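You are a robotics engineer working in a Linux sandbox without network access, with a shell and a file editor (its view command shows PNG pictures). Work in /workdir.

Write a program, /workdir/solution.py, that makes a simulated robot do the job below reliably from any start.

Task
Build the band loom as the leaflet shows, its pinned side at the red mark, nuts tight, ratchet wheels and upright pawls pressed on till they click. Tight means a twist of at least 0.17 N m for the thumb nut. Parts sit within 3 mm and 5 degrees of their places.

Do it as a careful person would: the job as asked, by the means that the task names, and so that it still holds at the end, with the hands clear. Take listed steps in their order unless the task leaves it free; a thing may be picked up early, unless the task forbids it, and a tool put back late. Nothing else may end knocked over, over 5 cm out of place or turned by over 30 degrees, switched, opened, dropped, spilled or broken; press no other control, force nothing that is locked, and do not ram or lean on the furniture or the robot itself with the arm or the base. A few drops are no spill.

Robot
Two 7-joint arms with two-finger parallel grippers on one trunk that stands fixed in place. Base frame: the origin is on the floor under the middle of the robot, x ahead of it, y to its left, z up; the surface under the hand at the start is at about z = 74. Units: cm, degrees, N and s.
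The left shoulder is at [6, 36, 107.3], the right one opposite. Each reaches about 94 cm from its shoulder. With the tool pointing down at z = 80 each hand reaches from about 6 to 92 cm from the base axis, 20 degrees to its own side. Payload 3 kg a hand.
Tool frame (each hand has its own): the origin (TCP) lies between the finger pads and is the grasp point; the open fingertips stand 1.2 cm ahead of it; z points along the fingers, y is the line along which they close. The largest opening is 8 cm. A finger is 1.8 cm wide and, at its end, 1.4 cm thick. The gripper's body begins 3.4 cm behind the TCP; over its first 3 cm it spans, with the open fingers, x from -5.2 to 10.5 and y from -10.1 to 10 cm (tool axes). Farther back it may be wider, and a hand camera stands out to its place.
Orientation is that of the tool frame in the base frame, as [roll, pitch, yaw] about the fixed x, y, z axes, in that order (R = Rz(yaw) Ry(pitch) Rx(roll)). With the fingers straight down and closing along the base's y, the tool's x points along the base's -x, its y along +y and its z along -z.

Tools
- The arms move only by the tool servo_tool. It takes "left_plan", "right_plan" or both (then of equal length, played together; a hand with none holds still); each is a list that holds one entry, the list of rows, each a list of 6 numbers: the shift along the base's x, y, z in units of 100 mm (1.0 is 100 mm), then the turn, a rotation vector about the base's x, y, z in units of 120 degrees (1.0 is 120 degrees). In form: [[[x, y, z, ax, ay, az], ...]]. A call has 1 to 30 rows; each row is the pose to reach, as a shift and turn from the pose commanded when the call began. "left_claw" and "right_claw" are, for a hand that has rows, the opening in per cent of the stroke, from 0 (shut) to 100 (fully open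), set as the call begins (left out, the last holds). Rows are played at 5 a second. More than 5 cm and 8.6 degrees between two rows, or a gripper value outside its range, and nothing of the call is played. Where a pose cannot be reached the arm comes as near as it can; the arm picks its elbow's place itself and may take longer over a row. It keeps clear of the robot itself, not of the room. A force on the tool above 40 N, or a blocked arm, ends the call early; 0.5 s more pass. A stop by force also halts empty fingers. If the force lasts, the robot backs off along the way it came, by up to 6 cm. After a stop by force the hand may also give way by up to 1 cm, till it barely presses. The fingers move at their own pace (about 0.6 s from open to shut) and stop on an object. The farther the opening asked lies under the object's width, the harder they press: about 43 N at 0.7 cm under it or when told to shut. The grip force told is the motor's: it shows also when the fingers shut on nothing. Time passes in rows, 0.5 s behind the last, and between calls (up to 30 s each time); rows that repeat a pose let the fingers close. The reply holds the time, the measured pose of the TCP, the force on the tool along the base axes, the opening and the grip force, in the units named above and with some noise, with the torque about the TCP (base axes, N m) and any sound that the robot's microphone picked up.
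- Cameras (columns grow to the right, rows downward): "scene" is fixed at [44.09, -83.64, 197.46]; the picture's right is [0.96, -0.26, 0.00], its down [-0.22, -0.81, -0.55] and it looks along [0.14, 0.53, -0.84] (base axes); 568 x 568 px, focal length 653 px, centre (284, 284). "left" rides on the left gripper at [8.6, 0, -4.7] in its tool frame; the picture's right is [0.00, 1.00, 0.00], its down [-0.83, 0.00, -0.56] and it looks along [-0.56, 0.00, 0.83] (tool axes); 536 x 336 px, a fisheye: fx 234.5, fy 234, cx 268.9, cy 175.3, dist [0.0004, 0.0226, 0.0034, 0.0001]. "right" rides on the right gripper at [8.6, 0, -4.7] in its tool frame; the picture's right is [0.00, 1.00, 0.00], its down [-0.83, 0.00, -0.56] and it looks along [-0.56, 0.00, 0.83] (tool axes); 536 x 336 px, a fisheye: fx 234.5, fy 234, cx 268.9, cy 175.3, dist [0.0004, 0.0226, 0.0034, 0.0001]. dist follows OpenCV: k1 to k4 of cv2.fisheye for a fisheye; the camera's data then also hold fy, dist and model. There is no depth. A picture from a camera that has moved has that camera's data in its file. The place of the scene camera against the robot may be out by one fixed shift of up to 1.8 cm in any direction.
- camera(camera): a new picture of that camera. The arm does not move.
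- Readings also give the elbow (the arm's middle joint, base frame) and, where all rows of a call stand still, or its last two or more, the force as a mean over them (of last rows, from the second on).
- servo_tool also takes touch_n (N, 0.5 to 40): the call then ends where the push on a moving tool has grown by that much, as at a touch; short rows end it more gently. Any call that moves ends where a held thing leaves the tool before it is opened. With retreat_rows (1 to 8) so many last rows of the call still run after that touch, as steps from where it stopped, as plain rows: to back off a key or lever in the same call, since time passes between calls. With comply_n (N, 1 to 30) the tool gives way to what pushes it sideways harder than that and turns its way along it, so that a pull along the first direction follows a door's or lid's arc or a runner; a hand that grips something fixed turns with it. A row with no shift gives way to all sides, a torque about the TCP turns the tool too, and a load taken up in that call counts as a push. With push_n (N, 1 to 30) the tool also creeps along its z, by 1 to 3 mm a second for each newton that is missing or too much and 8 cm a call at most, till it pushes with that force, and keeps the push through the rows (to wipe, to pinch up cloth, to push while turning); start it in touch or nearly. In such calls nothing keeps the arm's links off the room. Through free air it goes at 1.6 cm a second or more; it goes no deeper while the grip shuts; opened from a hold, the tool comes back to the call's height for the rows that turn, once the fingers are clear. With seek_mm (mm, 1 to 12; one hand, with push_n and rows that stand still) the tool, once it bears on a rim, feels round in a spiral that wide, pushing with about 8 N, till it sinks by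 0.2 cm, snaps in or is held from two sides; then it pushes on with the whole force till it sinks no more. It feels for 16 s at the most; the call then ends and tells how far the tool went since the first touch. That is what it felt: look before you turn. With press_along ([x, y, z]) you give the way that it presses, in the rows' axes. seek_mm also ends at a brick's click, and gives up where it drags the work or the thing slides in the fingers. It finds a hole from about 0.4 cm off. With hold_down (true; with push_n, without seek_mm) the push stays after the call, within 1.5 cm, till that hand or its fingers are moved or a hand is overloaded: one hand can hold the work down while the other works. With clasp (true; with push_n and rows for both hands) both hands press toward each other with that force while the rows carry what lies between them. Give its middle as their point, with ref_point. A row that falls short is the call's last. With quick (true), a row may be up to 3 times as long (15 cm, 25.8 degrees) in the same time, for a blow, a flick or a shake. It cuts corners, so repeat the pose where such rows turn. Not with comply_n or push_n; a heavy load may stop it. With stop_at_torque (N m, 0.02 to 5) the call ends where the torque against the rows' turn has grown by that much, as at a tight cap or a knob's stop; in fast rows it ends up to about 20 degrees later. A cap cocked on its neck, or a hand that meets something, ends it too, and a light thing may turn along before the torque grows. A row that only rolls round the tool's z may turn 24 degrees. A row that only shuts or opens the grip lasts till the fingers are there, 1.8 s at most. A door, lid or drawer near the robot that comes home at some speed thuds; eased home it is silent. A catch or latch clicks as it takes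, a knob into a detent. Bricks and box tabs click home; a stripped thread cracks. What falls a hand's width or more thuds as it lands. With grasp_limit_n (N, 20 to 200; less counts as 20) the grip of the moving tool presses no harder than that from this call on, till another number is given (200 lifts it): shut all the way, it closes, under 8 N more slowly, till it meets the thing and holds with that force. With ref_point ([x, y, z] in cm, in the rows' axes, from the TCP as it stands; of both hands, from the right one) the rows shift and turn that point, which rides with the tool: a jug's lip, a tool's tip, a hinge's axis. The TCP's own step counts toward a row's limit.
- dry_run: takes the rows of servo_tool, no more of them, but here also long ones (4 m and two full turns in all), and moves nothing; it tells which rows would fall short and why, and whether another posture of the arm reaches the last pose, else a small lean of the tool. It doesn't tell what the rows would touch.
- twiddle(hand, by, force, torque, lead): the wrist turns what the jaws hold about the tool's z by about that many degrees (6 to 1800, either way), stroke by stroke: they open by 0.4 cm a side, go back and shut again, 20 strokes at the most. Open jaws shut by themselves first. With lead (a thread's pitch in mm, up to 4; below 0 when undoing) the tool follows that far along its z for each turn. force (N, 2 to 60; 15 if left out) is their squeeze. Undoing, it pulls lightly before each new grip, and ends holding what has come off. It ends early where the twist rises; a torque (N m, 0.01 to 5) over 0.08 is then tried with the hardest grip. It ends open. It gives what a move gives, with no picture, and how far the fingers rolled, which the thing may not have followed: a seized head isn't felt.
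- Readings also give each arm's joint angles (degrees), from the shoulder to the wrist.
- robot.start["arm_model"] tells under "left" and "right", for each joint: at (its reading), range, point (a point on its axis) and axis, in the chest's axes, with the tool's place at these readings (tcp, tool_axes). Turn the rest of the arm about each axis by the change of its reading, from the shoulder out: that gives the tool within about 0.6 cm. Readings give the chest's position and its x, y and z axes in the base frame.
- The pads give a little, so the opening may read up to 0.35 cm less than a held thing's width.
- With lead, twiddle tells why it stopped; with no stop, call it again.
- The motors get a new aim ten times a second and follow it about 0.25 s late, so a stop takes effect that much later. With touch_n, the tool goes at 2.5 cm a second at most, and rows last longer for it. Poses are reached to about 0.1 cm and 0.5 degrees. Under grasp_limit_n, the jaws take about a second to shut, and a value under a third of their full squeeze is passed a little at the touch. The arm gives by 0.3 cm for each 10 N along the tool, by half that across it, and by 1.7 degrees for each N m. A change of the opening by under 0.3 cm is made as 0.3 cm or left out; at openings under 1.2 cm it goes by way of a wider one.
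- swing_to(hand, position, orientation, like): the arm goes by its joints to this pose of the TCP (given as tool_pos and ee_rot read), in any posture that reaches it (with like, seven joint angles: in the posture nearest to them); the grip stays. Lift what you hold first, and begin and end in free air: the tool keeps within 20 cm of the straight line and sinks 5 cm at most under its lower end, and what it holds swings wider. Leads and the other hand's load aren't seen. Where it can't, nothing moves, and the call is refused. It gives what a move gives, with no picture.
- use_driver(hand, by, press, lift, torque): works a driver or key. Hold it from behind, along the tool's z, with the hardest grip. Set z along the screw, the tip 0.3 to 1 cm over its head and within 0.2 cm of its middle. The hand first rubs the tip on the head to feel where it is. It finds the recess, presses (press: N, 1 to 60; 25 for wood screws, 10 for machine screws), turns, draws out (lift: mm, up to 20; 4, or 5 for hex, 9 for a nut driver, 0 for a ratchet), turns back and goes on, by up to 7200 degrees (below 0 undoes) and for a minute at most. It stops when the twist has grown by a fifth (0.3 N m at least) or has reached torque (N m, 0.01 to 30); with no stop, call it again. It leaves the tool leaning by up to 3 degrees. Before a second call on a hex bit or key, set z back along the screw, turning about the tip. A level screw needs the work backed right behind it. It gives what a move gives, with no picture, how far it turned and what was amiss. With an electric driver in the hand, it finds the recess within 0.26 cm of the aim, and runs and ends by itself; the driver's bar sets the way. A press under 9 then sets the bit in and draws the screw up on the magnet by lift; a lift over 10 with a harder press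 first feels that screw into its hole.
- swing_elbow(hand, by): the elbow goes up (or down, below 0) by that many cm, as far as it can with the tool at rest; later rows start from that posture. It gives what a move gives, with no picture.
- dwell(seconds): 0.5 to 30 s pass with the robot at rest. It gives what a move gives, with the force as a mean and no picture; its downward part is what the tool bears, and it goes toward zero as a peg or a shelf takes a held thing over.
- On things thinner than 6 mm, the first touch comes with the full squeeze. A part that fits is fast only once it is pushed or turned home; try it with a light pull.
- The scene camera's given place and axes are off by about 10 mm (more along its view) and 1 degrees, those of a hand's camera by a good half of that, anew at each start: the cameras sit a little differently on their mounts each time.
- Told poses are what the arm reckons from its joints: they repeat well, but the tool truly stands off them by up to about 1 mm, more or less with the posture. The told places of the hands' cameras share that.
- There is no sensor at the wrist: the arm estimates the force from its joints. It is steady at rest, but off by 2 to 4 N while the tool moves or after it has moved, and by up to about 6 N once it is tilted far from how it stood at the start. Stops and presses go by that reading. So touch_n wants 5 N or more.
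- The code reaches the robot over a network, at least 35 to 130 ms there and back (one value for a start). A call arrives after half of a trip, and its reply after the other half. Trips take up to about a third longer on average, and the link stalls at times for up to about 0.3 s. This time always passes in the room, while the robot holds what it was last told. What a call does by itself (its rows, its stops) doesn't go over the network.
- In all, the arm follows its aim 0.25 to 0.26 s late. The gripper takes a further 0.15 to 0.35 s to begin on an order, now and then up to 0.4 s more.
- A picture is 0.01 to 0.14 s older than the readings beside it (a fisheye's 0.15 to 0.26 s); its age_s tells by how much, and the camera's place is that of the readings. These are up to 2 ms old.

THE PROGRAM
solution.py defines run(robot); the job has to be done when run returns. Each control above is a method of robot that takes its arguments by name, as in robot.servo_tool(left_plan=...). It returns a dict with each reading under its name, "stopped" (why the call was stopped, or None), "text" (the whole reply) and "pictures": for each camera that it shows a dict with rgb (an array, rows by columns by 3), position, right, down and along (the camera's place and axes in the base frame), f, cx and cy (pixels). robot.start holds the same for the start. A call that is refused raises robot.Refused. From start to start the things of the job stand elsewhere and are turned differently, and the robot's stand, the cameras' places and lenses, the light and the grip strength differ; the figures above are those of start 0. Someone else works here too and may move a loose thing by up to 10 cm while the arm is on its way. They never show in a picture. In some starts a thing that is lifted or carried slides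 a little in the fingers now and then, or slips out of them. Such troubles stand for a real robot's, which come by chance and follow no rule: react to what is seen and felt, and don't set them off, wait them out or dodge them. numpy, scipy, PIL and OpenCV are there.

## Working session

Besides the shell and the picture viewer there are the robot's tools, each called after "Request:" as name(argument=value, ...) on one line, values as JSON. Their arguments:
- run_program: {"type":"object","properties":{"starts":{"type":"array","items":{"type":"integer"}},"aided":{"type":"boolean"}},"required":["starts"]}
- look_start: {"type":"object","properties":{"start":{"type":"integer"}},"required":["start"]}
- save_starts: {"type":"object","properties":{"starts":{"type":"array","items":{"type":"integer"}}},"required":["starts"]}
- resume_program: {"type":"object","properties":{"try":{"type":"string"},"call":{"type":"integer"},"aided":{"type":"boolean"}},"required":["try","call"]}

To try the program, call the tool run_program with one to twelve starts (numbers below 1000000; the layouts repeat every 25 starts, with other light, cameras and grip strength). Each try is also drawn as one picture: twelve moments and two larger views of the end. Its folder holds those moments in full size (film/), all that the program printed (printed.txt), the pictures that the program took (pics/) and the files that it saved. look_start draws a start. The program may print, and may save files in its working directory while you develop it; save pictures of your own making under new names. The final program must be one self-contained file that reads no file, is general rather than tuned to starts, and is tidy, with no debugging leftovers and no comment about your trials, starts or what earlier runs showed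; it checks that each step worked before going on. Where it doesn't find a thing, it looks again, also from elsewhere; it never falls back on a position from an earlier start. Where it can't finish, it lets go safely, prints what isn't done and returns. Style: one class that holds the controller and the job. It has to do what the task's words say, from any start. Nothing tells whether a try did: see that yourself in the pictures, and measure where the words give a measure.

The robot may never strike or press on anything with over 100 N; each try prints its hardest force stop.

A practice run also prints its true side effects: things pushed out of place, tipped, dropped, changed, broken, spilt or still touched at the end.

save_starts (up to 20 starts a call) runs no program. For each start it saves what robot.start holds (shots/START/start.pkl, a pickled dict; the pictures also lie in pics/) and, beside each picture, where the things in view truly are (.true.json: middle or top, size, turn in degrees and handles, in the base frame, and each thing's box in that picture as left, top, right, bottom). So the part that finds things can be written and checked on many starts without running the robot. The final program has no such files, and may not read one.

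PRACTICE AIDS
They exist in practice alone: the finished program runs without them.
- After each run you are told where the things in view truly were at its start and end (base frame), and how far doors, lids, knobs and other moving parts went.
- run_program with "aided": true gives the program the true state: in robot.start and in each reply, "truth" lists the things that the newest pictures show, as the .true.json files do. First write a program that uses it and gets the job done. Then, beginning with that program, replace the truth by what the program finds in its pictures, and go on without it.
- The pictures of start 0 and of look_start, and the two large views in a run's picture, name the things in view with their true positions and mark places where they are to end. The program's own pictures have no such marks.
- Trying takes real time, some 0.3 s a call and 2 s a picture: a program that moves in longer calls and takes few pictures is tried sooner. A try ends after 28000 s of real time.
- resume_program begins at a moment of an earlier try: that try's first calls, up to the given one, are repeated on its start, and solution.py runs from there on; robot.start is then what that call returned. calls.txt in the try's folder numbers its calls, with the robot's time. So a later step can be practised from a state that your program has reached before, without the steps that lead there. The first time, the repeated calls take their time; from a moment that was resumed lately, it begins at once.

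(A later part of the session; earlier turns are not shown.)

Request:
run_program(starts=[402,404,406,408,410,412,413,415,417,419,421,423])

```text
start 402: the program ran to its end; ended at 2043 s after 1028 calls; force stops 0; side effects: none; picture: runs/050_start402/film.png
truly, at the start (base frame, cm): loom base middle [72.7, -9.1, 80.5], turned -84.0 degrees; pinned side panel middle [67.7, 12.7, 79.3], turned -4.0 degrees; plain side panel middle [68.2, 19.2, 79.3], turned 176.0 degrees; end board middle [75.7, 38.5, 76.9], turned -107.0 degrees; end board middle [74.3, 34.0, 76.9], turned -107.0 degrees; rigid heddle middle [72.9, 29.2, 82.2], turned -107.0 degrees; warp beam middle [73.0, -35.3, 76.9], turned -97.0 degrees; guide roller middle [72.1, -47.3, 76.9], turned -97.0 degrees; top rail middle [55.0, -7.9, 74.6], turned -88.0 degrees; cloth beam middle [72.2, -41.2, 76.9], turned -97.0 degrees; guide roller middle [71.5, -52.2, 76.9], turned -97.0 degrees; top rail middle [60.3, -9.5, 74.6], turned -87.0 degrees; ratchet wheel middle [88.0, -34.6, 75.1], turned 158.0 degrees; pawl middle [58.5, 26.3, 74.6], turned -98.0 degrees; ratchet wheel middle [88.8, -50.3, 75.1], turned -13.0 degrees; pawl middle [63.2, 32.1, 74.6], turned 61.0 degrees
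truly, at the end (base frame, cm): loom base middle [60.1, -7.7, 80.5], turned -90.0 degrees; pinned side panel middle [54.8, -7.7, 79.5], turned -90.0 degrees; plain side panel middle [64.8, -7.7, 79.5], turned 90.0 degrees; end board middle [60.0, 4.5, 78.5], turned 90.0 degrees; end board middle [60.1, -19.9, 78.5], turned 90.0 degrees; rigid heddle middle [60.1, -7.7, 83.8], turned -90.0 degrees; warp beam middle [59.5, 2.1, 83.7], turned -89.0 degrees; guide roller middle [60.2, -12.4, 83.9], turned -90.0 degrees; top rail middle [55.3, -7.8, 85.1], turned -90.0 degrees; cloth beam middle [59.4, -17.4, 83.7], turned -90.0 degrees; guide roller middle [60.1, -3.0, 83.9], turned 90.0 degrees; top rail middle [64.8, -7.7, 85.1], turned -90.0 degrees; ratchet wheel middle [53.3, 2.0, 83.7], turned -89.0 degrees; pawl middle [54.0, -14.5, 81.9], turned -90.0 degrees; ratchet wheel middle [53.3, -17.5, 83.7], turned 90.0 degrees; pawl middle [53.9, -0.9, 81.9], turned -90.0 degrees
#1028 The loom is built.

start 404: the program ran to its end; ended at 2176 s after 1076 calls; force stops 0; side effects: none; picture: runs/050_start404/film.png
truly, at the start (base frame, cm): loom base middle [72.5, -10.0, 80.5], turned -90.0 degrees; pinned side panel middle [69.1, 11.2, 79.3], turned -5.0 degrees; plain side panel middle [69.6, 17.7, 79.3], turned 175.0 degrees; end board middle [67.4, 38.7, 76.9], turned -84.0 degrees; end board middle [67.9, 34.0, 76.9], turned -84.0 degrees; rigid heddle middle [68.5, 29.1, 82.2], turned -84.0 degrees; warp beam middle [68.4, -32.5, 76.9], turned -90.0 degrees; guide roller middle [69.0, -44.5, 76.9], turned -90.0 degrees; top rail middle [56.2, -9.7, 74.6], turned -88.0 degrees; cloth beam middle [68.4, -38.5, 76.9], turned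 -90.0 degrees; guide roller middle [69.0, -49.5, 76.9], turned -90.0 degrees; top rail middle [61.6, -10.0, 74.6], turned -90.0 degrees; ratchet wheel middle [87.3, -24.4, 75.1], turned -65.0 degrees; pawl middle [56.8, 25.1, 74.6], turned -88.0 degrees; ratchet wheel middle [83.9, -36.6, 75.1], turned 101.0 degrees; pawl middle [58.8, 36.2, 74.6], turned 178.0 degrees
truly, at the end (base frame, cm): loom base middle [60.1, -10.9, 80.5], turned -89.0 degrees; pinned side panel middle [54.8, -11.0, 79.5], turned -89.0 degrees; plain side panel middle [64.9, -10.9, 79.5], turned 91.0 degrees; end board middle [60.2, -23.1, 78.5], turned 91.0 degrees; end board middle [60.0, 1.3, 78.5], turned 91.0 degrees; rigid heddle middle [60.2, -10.9, 83.8], turned -89.0 degrees; warp beam middle [59.4, -1.2, 83.7], turned -89.0 degrees; guide roller middle [60.3, -15.7, 83.9], turned -89.0 degrees; top rail middle [64.9, -10.8, 85.1], turned -89.0 degrees; cloth beam middle [59.5, -20.7, 83.7], turned -90.0 degrees; guide roller middle [60.2, -6.2, 83.9], turned 91.0 degrees; top rail middle [55.4, -10.9, 85.1], turned -89.0 degrees; ratchet wheel middle [53.4, -20.7, 83.7], turned 90.0 degrees; pawl middle [53.9, -4.2, 81.9], turned -89.0 degrees; ratchet wheel middle [53.2, -1.3, 83.7], turned -89.0 degrees; pawl middle [54.1, -17.8, 81.9], turned -89.0 degrees
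#260 Mishap: the heddle did not go home.
#268 Mishap: row 1 steps farther than a row can; nothing moved.
#272 Mishap: the left hand fell short.
#1076 The loom is built.

start 406: the program ran to its end; ended at 2730 s after 1294 calls; force stops 0; side effects: none; picture: runs/050_start406/film.png
truly, at the start (base frame, cm): loom base middle [75.8, -14.7, 80.5], turned -91.0 degrees; pinned side panel middle [71.2, 6.2, 79.3], turned -1.0 degrees; plain side panel middle [71.3, 12.7, 79.3], turned 179.0 degrees; end board middle [78.7, 33.9, 76.9], turned -118.0 degrees; end board middle [76.5, 29.8, 76.9], turned -118.0 degrees; rigid heddle middle [74.2, 25.3, 82.2], turned -118.0 degrees; warp beam middle [69.9, -39.7, 76.9], turned -97.0 degrees; guide roller middle [69.1, -51.7, 76.9], turned -97.0 degrees; top rail middle [57.0, -15.0, 74.6], turned -90.0 degrees; cloth beam middle [69.2, -45.7, 76.9], turned -97.0 degrees; guide roller middle [68.5, -56.7, 76.9], turned -97.0 degrees; top rail middle [62.9, -17.5, 74.6], turned -91.0 degrees; ratchet wheel middle [83.6, -37.5, 75.1], turned -174.0 degrees; pawl middle [55.7, 22.1, 74.6], turned -154.0 degrees; ratchet wheel middle [81.4, -47.5, 75.1], turned 24.0 degrees; pawl middle [56.9, 28.2, 74.6], turned 67.0 degrees
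truly, at the end (base frame, cm): loom base middle [60.3, -14.7, 80.5], turned -91.0 degrees; pinned side panel middle [55.1, -14.7, 79.5], turned -91.0 degrees; plain side panel middle [65.1, -14.8, 79.5], turned 89.0 degrees; end board middle [60.1, -26.9, 78.5], turned 89.0 degrees; end board middle [60.6, -2.5, 78.5], turned 89.0 degrees; rigid heddle middle [60.4, -14.7, 83.8], turned -91.0 degrees; warp beam middle [59.9, -4.9, 83.7], turned -91.0 degrees; guide roller middle [60.3, -19.5, 83.9], turned -91.0 degrees; top rail middle [55.6, -14.6, 85.1], turned -91.0 degrees; cloth beam middle [59.6, -24.6, 83.7], turned -91.0 degrees; guide roller middle [60.5, -10.0, 83.9], turned 89.0 degrees; top rail middle [65.1, -14.8, 85.1], turned -91.0 degrees; ratchet wheel middle [53.5, -24.4, 83.7], turned -91.0 degrees; pawl middle [54.1, -21.4, 81.9], turned -91.0 degrees; ratchet wheel middle [53.8, -4.9, 83.7], turned 89.0 degrees; pawl middle [54.4, -7.9, 81.9], turned -91.0 degrees
#142 Mishap: the board slipped from the fingers.
#237 Mishap: the board has slid in the fingers.
#927 Mishap: the wheel slipped from the fingers.
#1203 Mishap: the pawl has not clicked.
#1294 The loom is built.

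start 408: the program ran to its end; ended at 2134 s after 1053 calls; force stops 0; side effects: none; picture: runs/050_start408/film.png
truly, at the start (base frame, cm): loom base middle [75.5, -6.0, 80.5], turned -86.0 degrees; pinned side panel middle [71.0, 16.9, 79.3], turned 2.0 degrees; plain side panel middle [70.8, 23.4, 79.3], turned -178.0 degrees; end board middle [78.1, 42.6, 76.9], turned -113.0 degrees; end board middle [76.3, 38.3, 76.9], turned -113.0 degrees; rigid heddle middle [74.3, 33.7, 82.2], turned -113.0 degrees; warp beam middle [69.9, -29.4, 76.9], turned -84.0 degrees; guide roller middle [71.9, -41.3, 76.9], turned -84.0 degrees; top rail middle [54.8, -1.3, 74.6], turned -90.0 degrees; cloth beam middle [70.5, -35.4, 76.9], turned -84.0 degrees; guide roller middle [72.4, -46.2, 76.9], turned -84.0 degrees; top rail middle [64.6, -8.3, 74.6], turned -89.0 degrees; ratchet wheel middle [92.2, -27.7, 75.1], turned 146.0 degrees; pawl middle [61.1, 30.7, 74.6], turned 145.0 degrees; ratchet wheel middle [91.7, -36.5, 75.1], turned -24.0 degrees; pawl middle [62.0, 40.0, 74.6], turned -92.0 degrees
truly, at the end (base frame, cm): loom base middle [59.9, -5.0, 80.5], turned -90.0 degrees; pinned side panel middle [54.7, -4.9, 79.5], turned -90.0 degrees; plain side panel middle [64.7, -5.0, 79.5], turned 90.0 degrees; end board middle [59.9, -17.2, 78.5], turned 90.0 degrees; rigid heddle middle [60.0, -4.9, 83.8], turned -90.0 degrees; warp beam middle [59.3, 4.8, 83.7], turned -90.0 degrees; guide roller middle [60.0, -9.7, 83.9], turned -90.0 degrees; top rail middle [55.2, -5.0, 85.1], turned -90.0 degrees; cloth beam middle [59.2, -14.7, 83.7], turned -91.0 degrees; guide roller middle [60.1, -0.2, 83.9], turned 90.0 degrees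; top rail middle [64.6, -5.0, 85.1], turned -90.0 degrees; ratchet wheel middle [53.1, -14.7, 83.7], turned 90.0 degrees; pawl middle [53.8, 1.8, 81.9], turned -90.0 degrees; ratchet wheel middle [53.2, 4.8, 83.7], turned -90.0 degrees; pawl middle [53.8, -11.7, 81.9], turned -90.0 degrees; thumb nut middle [64.7, 10.0, 86.3], turned -110.0 degrees
#218 Mishap: the board has slid in the fingers.
#1053 The loom is built.

start 410: the program ran to its end; ended at 1932 s after 952 calls; force stops 0; side effects: none; picture: runs/050_start410/film.png
truly, at the start (base frame, cm): loom base middle [79.9, -10.1, 80.5], turned -83.0 degrees; pinned side panel middle [78.4, 12.1, 79.3], turned -1.0 degrees; plain side panel middle [78.5, 18.6, 79.3], turned 179.0 degrees; end board middle [74.7, 38.8, 76.9], turned -88.0 degrees; end board middle [74.9, 34.1, 76.9], turned -88.0 degrees; rigid heddle middle [75.1, 29.1, 82.2], turned -88.0 degrees; warp beam middle [74.0, -34.8, 76.9], turned -98.0 degrees; guide roller middle [72.9, -46.7, 76.9], turned -98.0 degrees; top rail middle [61.6, -5.1, 74.6], turned -87.0 degrees; cloth beam middle [73.1, -40.7, 76.9], turned -98.0 degrees; guide roller middle [72.2, -51.7, 76.9], turned -98.0 degrees; top rail middle [67.6, -11.2, 74.6], turned -88.0 degrees; ratchet wheel middle [87.2, -34.9, 75.1], turned 124.0 degrees; pawl middle [63.1, 27.0, 74.6], turned 56.0 degrees; ratchet wheel middle [89.7, -51.3, 75.1], turned -28.0 degrees; pawl middle [63.9, 37.2, 74.6], turned -15.0 degrees
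truly, at the end (base frame, cm): loom base middle [64.8, -9.1, 80.5], turned -89.0 degrees; pinned side panel middle [59.6, -9.2, 79.5], turned -89.0 degrees; plain side panel middle [69.6, -9.0, 79.5], turned 91.0 degrees; end board middle [64.6, 3.1, 78.5], turned -88.0 degrees; end board middle [65.1, -21.2, 78.5], turned 91.0 degrees; rigid heddle middle [64.9, -9.1, 83.8], turned -88.0 degrees; warp beam middle [64.0, 0.6, 83.7], turned -89.0 degrees; guide roller middle [65.0, -13.9, 83.9], turned -89.0 degrees; top rail middle [60.1, -9.2, 85.1], turned -89.0 degrees; cloth beam middle [64.4, -18.9, 83.7], turned -89.0 degrees; guide roller middle [64.8, -4.3, 83.9], turned 91.0 degrees; top rail middle [69.6, -9.0, 85.1], turned -89.0 degrees; ratchet wheel middle [57.9, 0.5, 83.7], turned -89.0 degrees; pawl middle [58.6, -2.5, 81.9], turned -89.0 degrees; ratchet wheel middle [58.3, -19.0, 83.7], turned 91.0 degrees; pawl middle [58.9, -16.0, 81.9], turned -89.0 degrees
#952 The loom is built.

start 412: the program ran to its end; ended at 2000 s after 967 calls; force stops 0; side effects: none; picture: runs/050_start412/film.png
truly, at the start (base frame, cm): loom base middle [71.8, -15.6, 80.5], turned -87.0 degrees; pinned side panel middle [70.0, 6.6, 79.3], turned 6.0 degrees; plain side panel middle [69.4, 13.1, 79.3], turned -174.0 degrees; end board middle [72.6, 30.6, 76.9], turned -76.0 degrees; end board middle [73.8, 26.0, 76.9], turned -76.0 degrees; rigid heddle middle [75.0, 21.2, 82.2], turned -76.0 degrees; warp beam middle [68.4, -37.5, 76.9], turned -90.0 degrees; guide roller middle [69.0, -49.5, 76.9], turned -90.0 degrees; top rail middle [55.7, -14.9, 74.6], turned -93.0 degrees; cloth beam middle [68.4, -43.5, 76.9], turned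 -90.0 degrees; guide roller middle [69.0, -54.5, 76.9], turned -90.0 degrees; top rail middle [60.9, -17.0, 74.6], turned -91.0 degrees; ratchet wheel middle [90.8, -50.1, 75.1], turned -121.0 degrees; pawl middle [62.5, 23.4, 74.6], turned 72.0 degrees; ratchet wheel middle [80.7, -39.7, 75.1], turned 111.0 degrees; pawl middle [62.8, 32.0, 74.6], turned -90.0 degrees
truly, at the end (base frame, cm): loom base middle [59.7, -15.7, 80.5], turned -90.0 degrees; pinned side panel middle [54.4, -15.7, 79.5], turned -90.0 degrees; plain side panel middle [64.5, -15.7, 79.5], turned 90.0 degrees; end board middle [59.8, -27.9, 78.5], turned 90.0 degrees; rigid heddle middle [59.8, -15.7, 83.8], turned -90.0 degrees; warp beam middle [59.1, -6.0, 83.7], turned -89.0 degrees; guide roller middle [59.8, -20.5, 83.9], turned -90.0 degrees; top rail middle [55.0, -15.7, 85.1], turned -90.0 degrees; cloth beam middle [59.2, -25.5, 83.7], turned -90.0 degrees; guide roller middle [59.7, -10.9, 83.9], turned 90.0 degrees; top rail middle [64.5, -15.6, 85.1], turned -89.0 degrees; ratchet wheel middle [53.1, -25.5, 83.7], turned -90.0 degrees; pawl middle [53.5, -9.0, 81.9], turned -90.0 degrees; ratchet wheel middle [53.0, -6.0, 83.7], turned -89.0 degrees; pawl middle [53.7, -22.5, 81.9], turned -90.0 degrees; thumb nut middle [64.4, -0.7, 86.3], turned -157.0 degrees
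#967 The loom is built.

start 413: the program ran to its end; ended at 1748 s after 934 calls; force stops 0; side effects: wr loom nut0 on the floor; picture: runs/050_start413/film.png
truly, at the start (base frame, cm): loom base middle [80.3, -9.4, 80.5], turned -95.0 degrees; pinned side panel middle [70.0, 12.0, 79.3], turned 0.0 degrees; plain side panel middle [70.0, 18.5, 79.3], turned 180.0 degrees; end board middle [79.2, 34.2, 76.9], turned -88.0 degrees; end board middle [79.4, 29.5, 76.9], turned -88.0 degrees; rigid heddle middle [79.6, 24.5, 82.2], turned -88.0 degrees; warp beam middle [70.2, -32.1, 76.9], turned -105.0 degrees; guide roller middle [67.8, -43.9, 76.9], turned -105.0 degrees; top rail middle [56.8, -12.1, 74.6], turned -91.0 degrees; cloth beam middle [68.7, -37.9, 76.9], turned -105.0 degrees; guide roller middle [66.5, -48.7, 76.9], turned -105.0 degrees; top rail middle [66.7, -8.5, 74.6], turned 94.0 degrees; ratchet wheel middle [87.2, -33.9, 75.1], turned 146.0 degrees; pawl middle [61.3, 26.1, 74.6], turned -152.0 degrees; ratchet wheel middle [88.9, -44.9, 75.1], turned 77.0 degrees; pawl middle [69.1, 37.7, 74.6], turned -179.0 degrees
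truly, at the end (base frame, cm): loom base middle [59.6, -9.4, 80.5], turned -90.0 degrees; pinned side panel middle [54.3, -9.4, 79.5], turned -90.0 degrees; plain side panel middle [64.4, -9.5, 79.5], turned 90.0 degrees; end board middle [59.6, -21.7, 78.5], turned 90.0 degrees; end board middle [59.6, 2.7, 78.5], turned 90.0 degrees; rigid heddle middle [59.7, -9.5, 83.8], turned -90.0 degrees; warp beam middle [59.0, 0.4, 83.7], turned -90.0 degrees; guide roller middle [59.7, -14.2, 83.9], turned -90.0 degrees; top rail middle [64.4, -9.4, 85.1], turned -90.0 degrees; cloth beam middle [58.9, -19.3, 83.7], turned -90.0 degrees; guide roller middle [59.7, -4.7, 83.9], turned 90.0 degrees; top rail middle [54.9, -9.4, 85.1], turned 90.0 degrees; ratchet wheel middle [87.2, -33.9, 75.1], turned 146.0 degrees; pawl middle [61.3, 26.1, 74.6], turned -152.0 degrees; ratchet wheel middle [88.9, -44.9, 75.1], turned 77.0 degrees; pawl middle [69.1, 37.7, 74.6], turned -179.0 degrees
#55 Mishap: the rail slipped from the fingers.
#252 Mishap: the heddle slipped from the fingers.
#644 Mishap: the nut slipped from the fingers.
#699 Mishap: the nut cannot be found.
#757 Mishap: the nut cannot be found.
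#815 Mishap: the nut cannot be found.
#872 Mishap: the nut cannot be found.
#930 Mishap: the nut cannot be found.
#934 Not done: set in nut, run down nut, set in nut, run down nut, tighten nut, tighten nut, tighten nut, tighten n

start 415: the program ran to its end; ended at 1921 s after 976 calls; force stops 0; side effects: none; picture: runs/050_start415/film.png
truly, at the start (base frame, cm): loom base middle [74.3, -9.6, 80.5], turned -82.0 degrees; pinned side panel middle [71.9, 12.6, 79.3], turned 5.0 degrees; plain side panel middle [71.3, 19.1, 79.3], turned -175.0 degrees; end board middle [65.7, 38.8, 76.9], turned -74.0 degrees; end board middle [67.0, 34.2, 76.9], turned -74.0 degrees; rigid heddle middle [68.3, 29.4, 82.2], turned -74.0 degrees; warp beam middle [69.1, -37.0, 76.9], turned -94.0 degrees; guide roller middle [69.0, -49.0, 76.9], turned -94.0 degrees; top rail middle [55.1, -9.2, 74.6], turned -90.0 degrees; cloth beam middle [68.8, -43.0, 76.9], turned -94.0 degrees; guide roller middle [68.7, -54.0, 76.9], turned -94.0 degrees; top rail middle [60.6, -9.0, 74.6], turned -87.0 degrees; ratchet wheel middle [82.2, -37.0, 75.1], turned -85.0 degrees; pawl middle [56.8, 27.1, 74.6], turned 151.0 degrees; ratchet wheel middle [94.7, -41.1, 75.1], turned -76.0 degrees; pawl middle [56.3, 38.6, 74.6], turned -154.0 degrees
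truly, at the end (base frame, cm): loom base middle [60.2, -9.3, 80.5], turned -91.0 degrees; pinned side panel middle [54.9, -9.3, 79.5], turned -91.0 degrees; plain side panel middle [64.9, -9.4, 79.5], turned 89.0 degrees; end board middle [60.4, 2.8, 78.5], turned 89.0 degrees; end board middle [60.1, -21.5, 78.5], turned 89.0 degrees; rigid heddle middle [60.2, -9.3, 83.8], turned -91.0 degrees; warp beam middle [59.6, 0.4, 83.7], turned -91.0 degrees; guide roller middle [60.2, -14.1, 83.9], turned -91.0 degrees; top rail middle [64.9, -9.4, 85.1], turned -91.0 degrees; cloth beam middle [59.4, -19.1, 83.7], turned -91.0 degrees; guide roller middle [60.3, -4.6, 83.9], turned 90.0 degrees; top rail middle [55.4, -9.2, 85.1], turned -91.0 degrees; ratchet wheel middle [53.5, 0.4, 83.7], turned 90.0 degrees; pawl middle [54.2, -2.5, 81.9], turned -91.0 degrees; ratchet wheel middle [53.3, -19.0, 83.7], turned 89.0 degrees; pawl middle [54.0, -16.1, 81.9], turned -91.0 degrees
#976 The loom is built.

start 417: the program ran to its end; ended at 2126 s after 1067 calls; force stops 0; side effects: none; picture: runs/050_start417/film.png
truly, at the start (base frame, cm): loom base middle [78.5, -10.2, 80.5], turned -93.0 degrees; pinned side panel middle [73.8, 12.1, 79.3], turned 7.0 degrees; plain side panel middle [73.0, 18.6, 79.3], turned -173.0 degrees; end board middle [68.7, 37.9, 76.9], turned -60.0 degrees; end board middle [71.0, 33.8, 76.9], turned -60.0 degrees; rigid heddle middle [73.5, 29.5, 82.2], turned -60.0 degrees; warp beam middle [69.3, -33.3, 76.9], turned -67.0 degrees; guide roller middle [74.5, -44.1, 76.9], turned -67.0 degrees; top rail middle [55.3, -4.6, 74.6], turned -91.0 degrees; cloth beam middle [71.6, -38.8, 76.9], turned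 -67.0 degrees; guide roller middle [76.5, -48.7, 76.9], turned -67.0 degrees; top rail middle [64.9, -8.9, 74.6], turned -99.0 degrees; ratchet wheel middle [87.6, -37.7, 75.1], turned -27.0 degrees; pawl middle [58.7, 25.7, 74.6], turned -99.0 degrees; ratchet wheel middle [87.4, -47.7, 75.1], turned 62.0 degrees; pawl middle [57.3, 32.8, 74.6], turned 13.0 degrees
truly, at the end (base frame, cm): loom base middle [59.9, -10.0, 80.5], turned -90.0 degrees; pinned side panel middle [54.6, -10.0, 79.5], turned -90.0 degrees; plain side panel middle [64.6, -9.9, 79.5], turned 90.0 degrees; end board middle [59.9, 2.2, 78.5], turned -90.0 degrees; end board middle [59.9, -22.2, 78.5], turned 90.0 degrees; rigid heddle middle [59.9, -10.0, 83.8], turned -90.0 degrees; warp beam middle [59.3, -0.2, 83.7], turned -89.0 degrees; guide roller middle [60.0, -14.7, 83.9], turned -90.0 degrees; top rail middle [55.1, -10.0, 85.1], turned -90.0 degrees; cloth beam middle [59.2, -19.7, 83.7], turned -90.0 degrees; guide roller middle [59.9, -5.2, 83.9], turned 90.0 degrees; top rail middle [64.6, -9.9, 85.1], turned -90.0 degrees; ratchet wheel middle [53.1, -19.7, 83.7], turned 90.0 degrees; pawl middle [53.8, -16.8, 81.9], turned -90.0 degrees; ratchet wheel middle [53.1, -0.3, 83.7], turned -89.0 degrees; pawl middle [53.8, -3.2, 81.9], turned -90.0 degrees
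#190 Mishap: the board slipped from the fingers.
#1067 The loom is built.

start 419: the program ran to its end; ended at 2037 s after 1003 calls; force stops 0; side effects: none; picture: runs/050_start419/film.png
truly, at the start (base frame, cm): loom base middle [78.9, -9.5, 80.5], turned -61.0 degrees; pinned side panel middle [70.0, 12.0, 79.3], turned 0.0 degrees; plain side panel middle [70.0, 18.5, 79.3], turned 180.0 degrees; end board middle [76.6, 38.4, 76.9], turned -78.0 degrees; end board middle [77.6, 33.8, 76.9], turned -78.0 degrees; rigid heddle middle [78.6, 28.9, 82.2], turned -78.0 degrees; warp beam middle [68.4, -32.5, 76.9], turned -90.0 degrees; guide roller middle [69.0, -44.5, 76.9], turned -90.0 degrees; top rail middle [58.4, -9.6, 74.6], turned -92.0 degrees; cloth beam middle [68.4, -38.5, 76.9], turned -90.0 degrees; guide roller middle [69.0, -49.5, 76.9], turned -90.0 degrees; top rail middle [53.6, -11.0, 74.6], turned 93.0 degrees; ratchet wheel middle [91.5, -31.8, 75.1], turned -101.0 degrees; pawl middle [63.4, 31.7, 74.6], turned -76.0 degrees; ratchet wheel middle [81.7, -47.1, 75.1], turned -55.0 degrees; pawl middle [57.0, 41.9, 74.6], turned 37.0 degrees
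truly, at the end (base frame, cm): loom base middle [59.9, -10.4, 80.5], turned -89.0 degrees; pinned side panel middle [54.6, -10.4, 79.5], turned -89.0 degrees; plain side panel middle [64.7, -10.3, 79.5], turned 90.0 degrees; end board middle [59.8, 1.8, 78.5], turned 90.0 degrees; end board middle [60.0, -22.6, 78.5], turned 90.0 degrees; rigid heddle middle [59.9, -10.4, 83.8], turned -89.0 degrees; warp beam middle [59.2, -0.6, 83.7], turned -89.0 degrees; guide roller middle [60.0, -15.1, 83.9], turned -89.0 degrees; top rail middle [55.2, -10.4, 85.1], turned -89.0 degrees; cloth beam middle [59.3, -20.1, 83.7], turned -90.0 degrees; guide roller middle [60.0, -5.6, 83.9], turned 91.0 degrees; top rail middle [64.6, -10.4, 85.1], turned 91.0 degrees; ratchet wheel middle [53.2, -20.2, 83.7], turned 90.0 degrees; pawl middle [53.8, -17.2, 81.9], turned -89.0 degrees; ratchet wheel middle [53.1, -0.7, 83.7], turned 91.0 degrees; pawl middle [53.7, -3.6, 81.9], turned -89.0 degrees
#108 Mishap: the plain slipped from the fingers.
#1003 The loom is built.

start 421: the program ran to its end; ended at 1946 s after 960 calls; force stops 0; side effects: none; picture: runs/050_start421/film.png
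truly, at the start (base frame, cm): loom base middle [74.9, -4.5, 80.5], turned -89.0 degrees; pinned side panel middle [68.3, 16.3, 79.3], turned 1.0 degrees; plain side panel middle [68.2, 22.9, 79.3], turned -179.0 degrees; end board middle [75.8, 42.2, 76.9], turned -65.0 degrees; end board middle [77.8, 38.0, 76.9], turned -65.0 degrees; rigid heddle middle [80.0, 33.5, 82.2], turned -65.0 degrees; warp beam middle [71.7, -27.0, 76.9], turned -100.0 degrees; guide roller middle [70.2, -38.9, 76.9], turned -100.0 degrees; top rail middle [55.9, -5.5, 74.6], turned -87.0 degrees; cloth beam middle [70.7, -32.9, 76.9], turned -100.0 degrees; guide roller middle [69.4, -43.9, 76.9], turned -100.0 degrees; top rail middle [64.3, -3.8, 74.6], turned -91.0 degrees; ratchet wheel middle [87.2, -23.6, 75.1], turned -106.0 degrees; pawl middle [63.9, 32.9, 74.6], turned -93.0 degrees; ratchet wheel middle [87.4, -30.8, 75.1], turned 180.0 degrees; pawl middle [57.7, 31.9, 74.6], turned -20.0 degrees
truly, at the end (base frame, cm): loom base middle [60.1, -4.3, 80.5], turned -90.0 degrees; pinned side panel middle [54.8, -4.3, 79.5], turned -90.0 degrees; plain side panel middle [64.8, -4.4, 79.5], turned 90.0 degrees; end board middle [60.1, 7.9, 78.5], turned 90.0 degrees; end board middle [60.0, -16.5, 78.5], turned 90.0 degrees; rigid heddle middle [60.1, -4.3, 83.8], turned -90.0 degrees; warp beam middle [59.5, 5.4, 83.7], turned -90.0 degrees; guide roller middle [60.2, -9.1, 83.9], turned -90.0 degrees; top rail middle [55.3, -4.3, 85.1], turned -90.0 degrees; cloth beam middle [59.3, -14.2, 83.7], turned -91.0 degrees; guide roller middle [60.2, 0.4, 83.9], turned 90.0 degrees; top rail middle [64.8, -4.4, 85.1], turned -90.0 degrees; ratchet wheel middle [53.2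, -14.1, 83.7], turned 89.0 degrees; pawl middle [53.9, -11.1, 81.9], turned -90.0 degrees; ratchet wheel middle [53.4, 5.4, 83.7], turned -90.0 degrees; pawl middle [54.0, 2.4, 81.9], turned -90.0 degrees
#960 The loom is built.

start 423: the program ran to its end; ended at 2368 s after 1109 calls; force stops 0; side effects: none; picture: runs/050_start423/film.png
truly, at the start (base frame, cm): loom base middle [79.8, 6.0, 80.5], turned -89.0 degrees; pinned side panel middle [71.2, 27.8, 79.3], turned -3.0 degrees; plain side panel middle [71.5, 34.4, 79.3], turned 177.0 degrees; end board middle [82.3, 51.8, 76.9], turned -79.0 degrees; end board middle [83.2, 47.2, 76.9], turned -79.0 degrees; rigid heddle middle [84.2, 42.3, 82.2], turned -79.0 degrees; warp beam middle [71.7, -17.3, 76.9], turned -86.0 degrees; guide roller middle [73.3, -29.2, 76.9], turned -86.0 degrees; top rail middle [59.7, 2.3, 74.6], turned -91.0 degrees; cloth beam middle [72.2, -23.2, 76.9], turned -86.0 degrees; guide roller middle [73.7, -34.2, 76.9], turned -86.0 degrees; top rail middle [66.7, 5.9, 74.6], turned -85.0 degrees; ratchet wheel middle [85.3, -19.9, 75.1], turned -153.0 degrees; pawl middle [66.4, 43.2, 74.6], turned -122.0 degrees; ratchet wheel middle [87.7, -32.9, 75.1], turned 16.0 degrees; pawl middle [67.5, 52.5, 74.6], turned 144.0 degrees
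truly, at the end (base frame, cm): loom base middle [65.2, 3.9, 80.5], turned -90.0 degrees; pinned side panel middle [59.9, 3.9, 79.5], turned -90.0 degrees; plain side panel middle [69.9, 3.8, 79.5], turned 90.0 degrees; end board middle [65.1, -8.3, 78.5], turned -90.0 degrees; end board middle [65.2, 16.1, 78.5], turned -90.0 degrees; rigid heddle middle [65.2, 3.8, 83.8], turned -90.0 degrees; warp beam middle [64.5, 13.6, 83.7], turned 90.0 degrees; guide roller middle [65.3, 8.7, 83.9], turned 90.0 degrees; top rail middle [69.9, 3.9, 85.1], turned -90.0 degrees; cloth beam middle [64.5, -6.0, 83.7], turned -91.0 degrees; guide roller middle [65.2, -0.9, 83.9], turned -90.0 degrees; top rail middle [60.5, 3.8, 85.1], turned -90.0 degrees; ratchet wheel middle [58.4, 13.6, 83.7], turned 90.0 degrees; pawl middle [59.0, -2.9, 81.9], turned -90.0 degrees; ratchet wheel middle [58.4, -5.9, 83.7], turned 89.0 degrees; pawl middle [59.1, 10.6, 81.9], turned -90.0 degrees
#323 Mishap: the warp slipped from the fingers.
#1109 The loom is built.
```

```bash
cd /workdir && cat lg.sh && ./lg.sh 050_start413 622 660 200; echo; ./lg.sh 050_start404 190 300 170 | head -90
```

```text
#!/bin/bash
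# lg.sh RUN FROM TO [width] : log lines between two call numbers
python3 - "$@" <<'P'
import sys,re
run,a,b=sys.argv[1],int(sys.argv[2]),int(sys.argv[3]); W=int(sys.argv[4]) if len(sys.argv)>4 else 170; full=len(sys.argv)>5; c=0
for l in open('/workdir/runs/%s/log.txt'%run):
    m=re.match(r'\s+#(\d+)|== \w+: call (\d+)',l)
    if m: c=int(m.group(1) or m.group(2))
    if a<=c<=b and (full or not re.search(r' (fit|best)\d+ | colour |swing_elbow|TEXT hardest|TEXT stops',l)):
        l=re.sub(r", 'press_along': \[.*?\]|'orientation.*?\}|stopped in |\| hardest press.*?stops so far: \d+",'',l); print(l.rstrip()[:W])
P
== 15: call 635 t=1226 cpu=106
   step set in nut
   pick nut right at [55.4, -31.5, 75.5] z[-0.0, -0.0, -1.0] w2.4 cost 0.8 -> [54.8, 5.5, 86.4]
   #640 lined up in 1: miss [-0.02, 0.02, 0.02, 0.0, 0.23, 0.07] aim [0.0, 0.0, 0.0]
   #642 closed True w2.42 grip 32 off [0.0, -0.03, 0.0] q[9, 29, -3, 135, 5, 15, -60]
   #644 servo_tool {} stop=row 4 (right hand): the held thing left the tool; the comma r p[55.42, -31.35, 87.78] F[1.9, -0.5, -1.0] w0.00
   #644 TEXT heard: thud | row 4 (right hand): the held thing left the tool; the commanded pose is now the measured one
   LOST nut at [55.4, -31.3, 86.3] from [55.5, -31.4, 74.0]
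Mishap: the nut slipped from the fingers.
== rec644: call 644 t=1241 cpu=108
   FIND PART nut [55.45, -31.34, 74.0] rpy [0.0, 0.0, -117.7]

   #191 lined up in 2: miss [0.03, -0.01, -0.03, -0.21, -0.01, 0.03] aim [0.0, -0.02, 0.01]
   #193 servo_tool {'touch_n': 7} stop=row 8 (right hand): the force on the tool changed by as muc r p[59.87, 1.21, 80.94] F[-0.6, -0.3, 1.9] w0.70
   seated board off [0.04, -0.02, 0.15, 0.09, -0.18, -0.01]
   #197 sits board True
== 04: call 197 t=383 cpu=52
   step set in heddle
   pick heddle left at [68.6, 28.9, 88.7] z[0.0, 0.0, -1.0] w0.6 cost 0.6 -> [59.9, -10.9, 76.0]
   #203 lined up in 1: miss [-0.06, -0.02, 0.02, 0.31, 0.03, 0.23] aim [0.0, 0.0, 0.0]
   #205 closed True w0.59 grip 40 off [-0.0, -0.02, -0.04] q[4, 27, 2, 109, -4, 44, 16]
   #209 held heddle [0.21, 0.02, -0.1, -0.01, 0.28, -0.08] share 0.80
   #213 lined up in 4: miss [0.05, -0.03, -0.02, -0.05, 0.08, -0.25] aim [-0.06, 0.06, 0.05]
   #214 servo_tool {'touch_n': 7} stop=row 7 (left hand): the force on the tool changed by as much l p[60.11, -10.84, 98.55] F[-0.5, -1.0, 3.5] w0.59
   #215 TEXT the left tool went since the first touch: [0.18, 0.01, -0.13]
   #218 held heddle [0.08, -0.02, -0.44, 0.17, -1.85, -0.17] share 0.91
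   #222 lined up in 4: miss [-0.0, -0.01, 0.06, 0.21, -0.06, -0.2] aim [0.06, -0.1, 0.51]
   #223 servo_tool {'touch_n': 7} stop=row 5 (left hand): the force on the tool changed by as much l p[60.32, -10.86, 98.55] F[0.7, -0.1, 2.4] w0.59
   #224 TEXT the left tool went since the first touch: [0.01, -0.37, -0.15]
   #227 held heddle [-0.05, 0.02, 0.09, -0.29, 1.28, -0.25] share 0.96
   #231 lined up in 4: miss [0.01, -0.04, 0.02, -0.08, 0.15, -0.04] aim [0.05, -0.11, 0.51]
   #232 servo_tool {'touch_n': 7} stop=row 6 (left hand): the force on the tool changed by as much l p[60.19, -10.86, 98.31] F[-0.7, 1.5, 2.1] w0.59
   #233 TEXT the left tool went since the first touch: [0.28, -0.4, -0.1]
   #236 held heddle [-0.06, -0.01, -0.15, -0.3, -4.41, 0.39] SLID share 0.94
   #240 lined up in 4: miss [0.01, -0.06, -0.01, -0.08, 0.17, -0.05] aim [0.05, 0.08, 0.42]
   #241 servo_tool {'touch_n': 7} stop=row 5 (left hand): the force on the tool changed by as much l p[60.15, -10.84, 98.41] F[0.1, 0.8, 0.6] w0.59
   #242 TEXT the left tool went since the first touch: [0.05, 0.13, -0.16]
   #245 held heddle [0.35, -0.08, -0.4, 0.33, -4.11, 0.06] SLID share 0.92
   #249 lined up in 4: miss [0.01, 0.02, -0.15, -0.04, 0.17, 0.04] aim [-0.1, -0.09, -0.45]
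   #250 servo_tool {'touch_n': 7} stop=row 3 (left hand): the force on the tool changed by as much l p[60.34, -10.78, 98.48] F[-0.6, 0.2, 0.9] w0.59
   #251 TEXT the left tool went since the first touch: [-0.3, -0.18, -0.2]
   #254 held heddle [-0.46, 0.09, 0.31, -0.18, -1.2, -0.12] SLID share 0.94
   #257 lined up in 3: miss [-0.02, 0.01, 0.08, 0.06, -0.23, -0.08] aim [0.0, -0.06, 0.43]
   #258 servo_tool {'touch_n': 7} stop=row 5 (left hand): the force on the tool changed by as much l p[60.01, -10.89, 98.3] F[-0.1, 1.0, 1.6] w0.59
   #259 TEXT the left tool went since the first touch: [-0.22, -0.47, -0.16]
Mishap: the heddle did not go home.
== rec260: call 260 t=572 cpu=56
   #263 held heddle [0.01, 0.0, -0.05, 0.14, -3.61, -0.04] SLID share 0.93
   #265 servo_tool {'touch_n': 6} stop=row 7 (left hand): the force on the tool changed by as much l p[71.83, -5.89, 87.91] F[0.7, 0.1, 1.4] w0.59
Mishap: row 1 steps farther than a row can; nothing moved.
== rec268: call 268 t=587 cpu=58
Mishap: the left hand fell short.
== rec272: call 272 t=594 cpu=58
   FIND PART heddle [72.0, -6.0, 74.0] rpy [0.0, 0.0, 180.0]
   #294 fallen heddle share 0.93 from [72.77, -5.92, 74.12] rpy [-0.4, -32.4, 0.5] to [72.94, -5.99, 74.17] rpy [0.1, 34.7, -179.8]
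   FIND AGAIN base
   found base moved [-0.1, -0.1, -0.0, -0.0, -0.1, -0.1]
== 04: call 297 t=637 cpu=61
   step set in heddle
   pick heddle right at [67.2, -6.0, 84.9] z[-0.23, -0.0, -0.97] w7.7 cost 6.0 -> [59.9, -11.0, 76.0]
```

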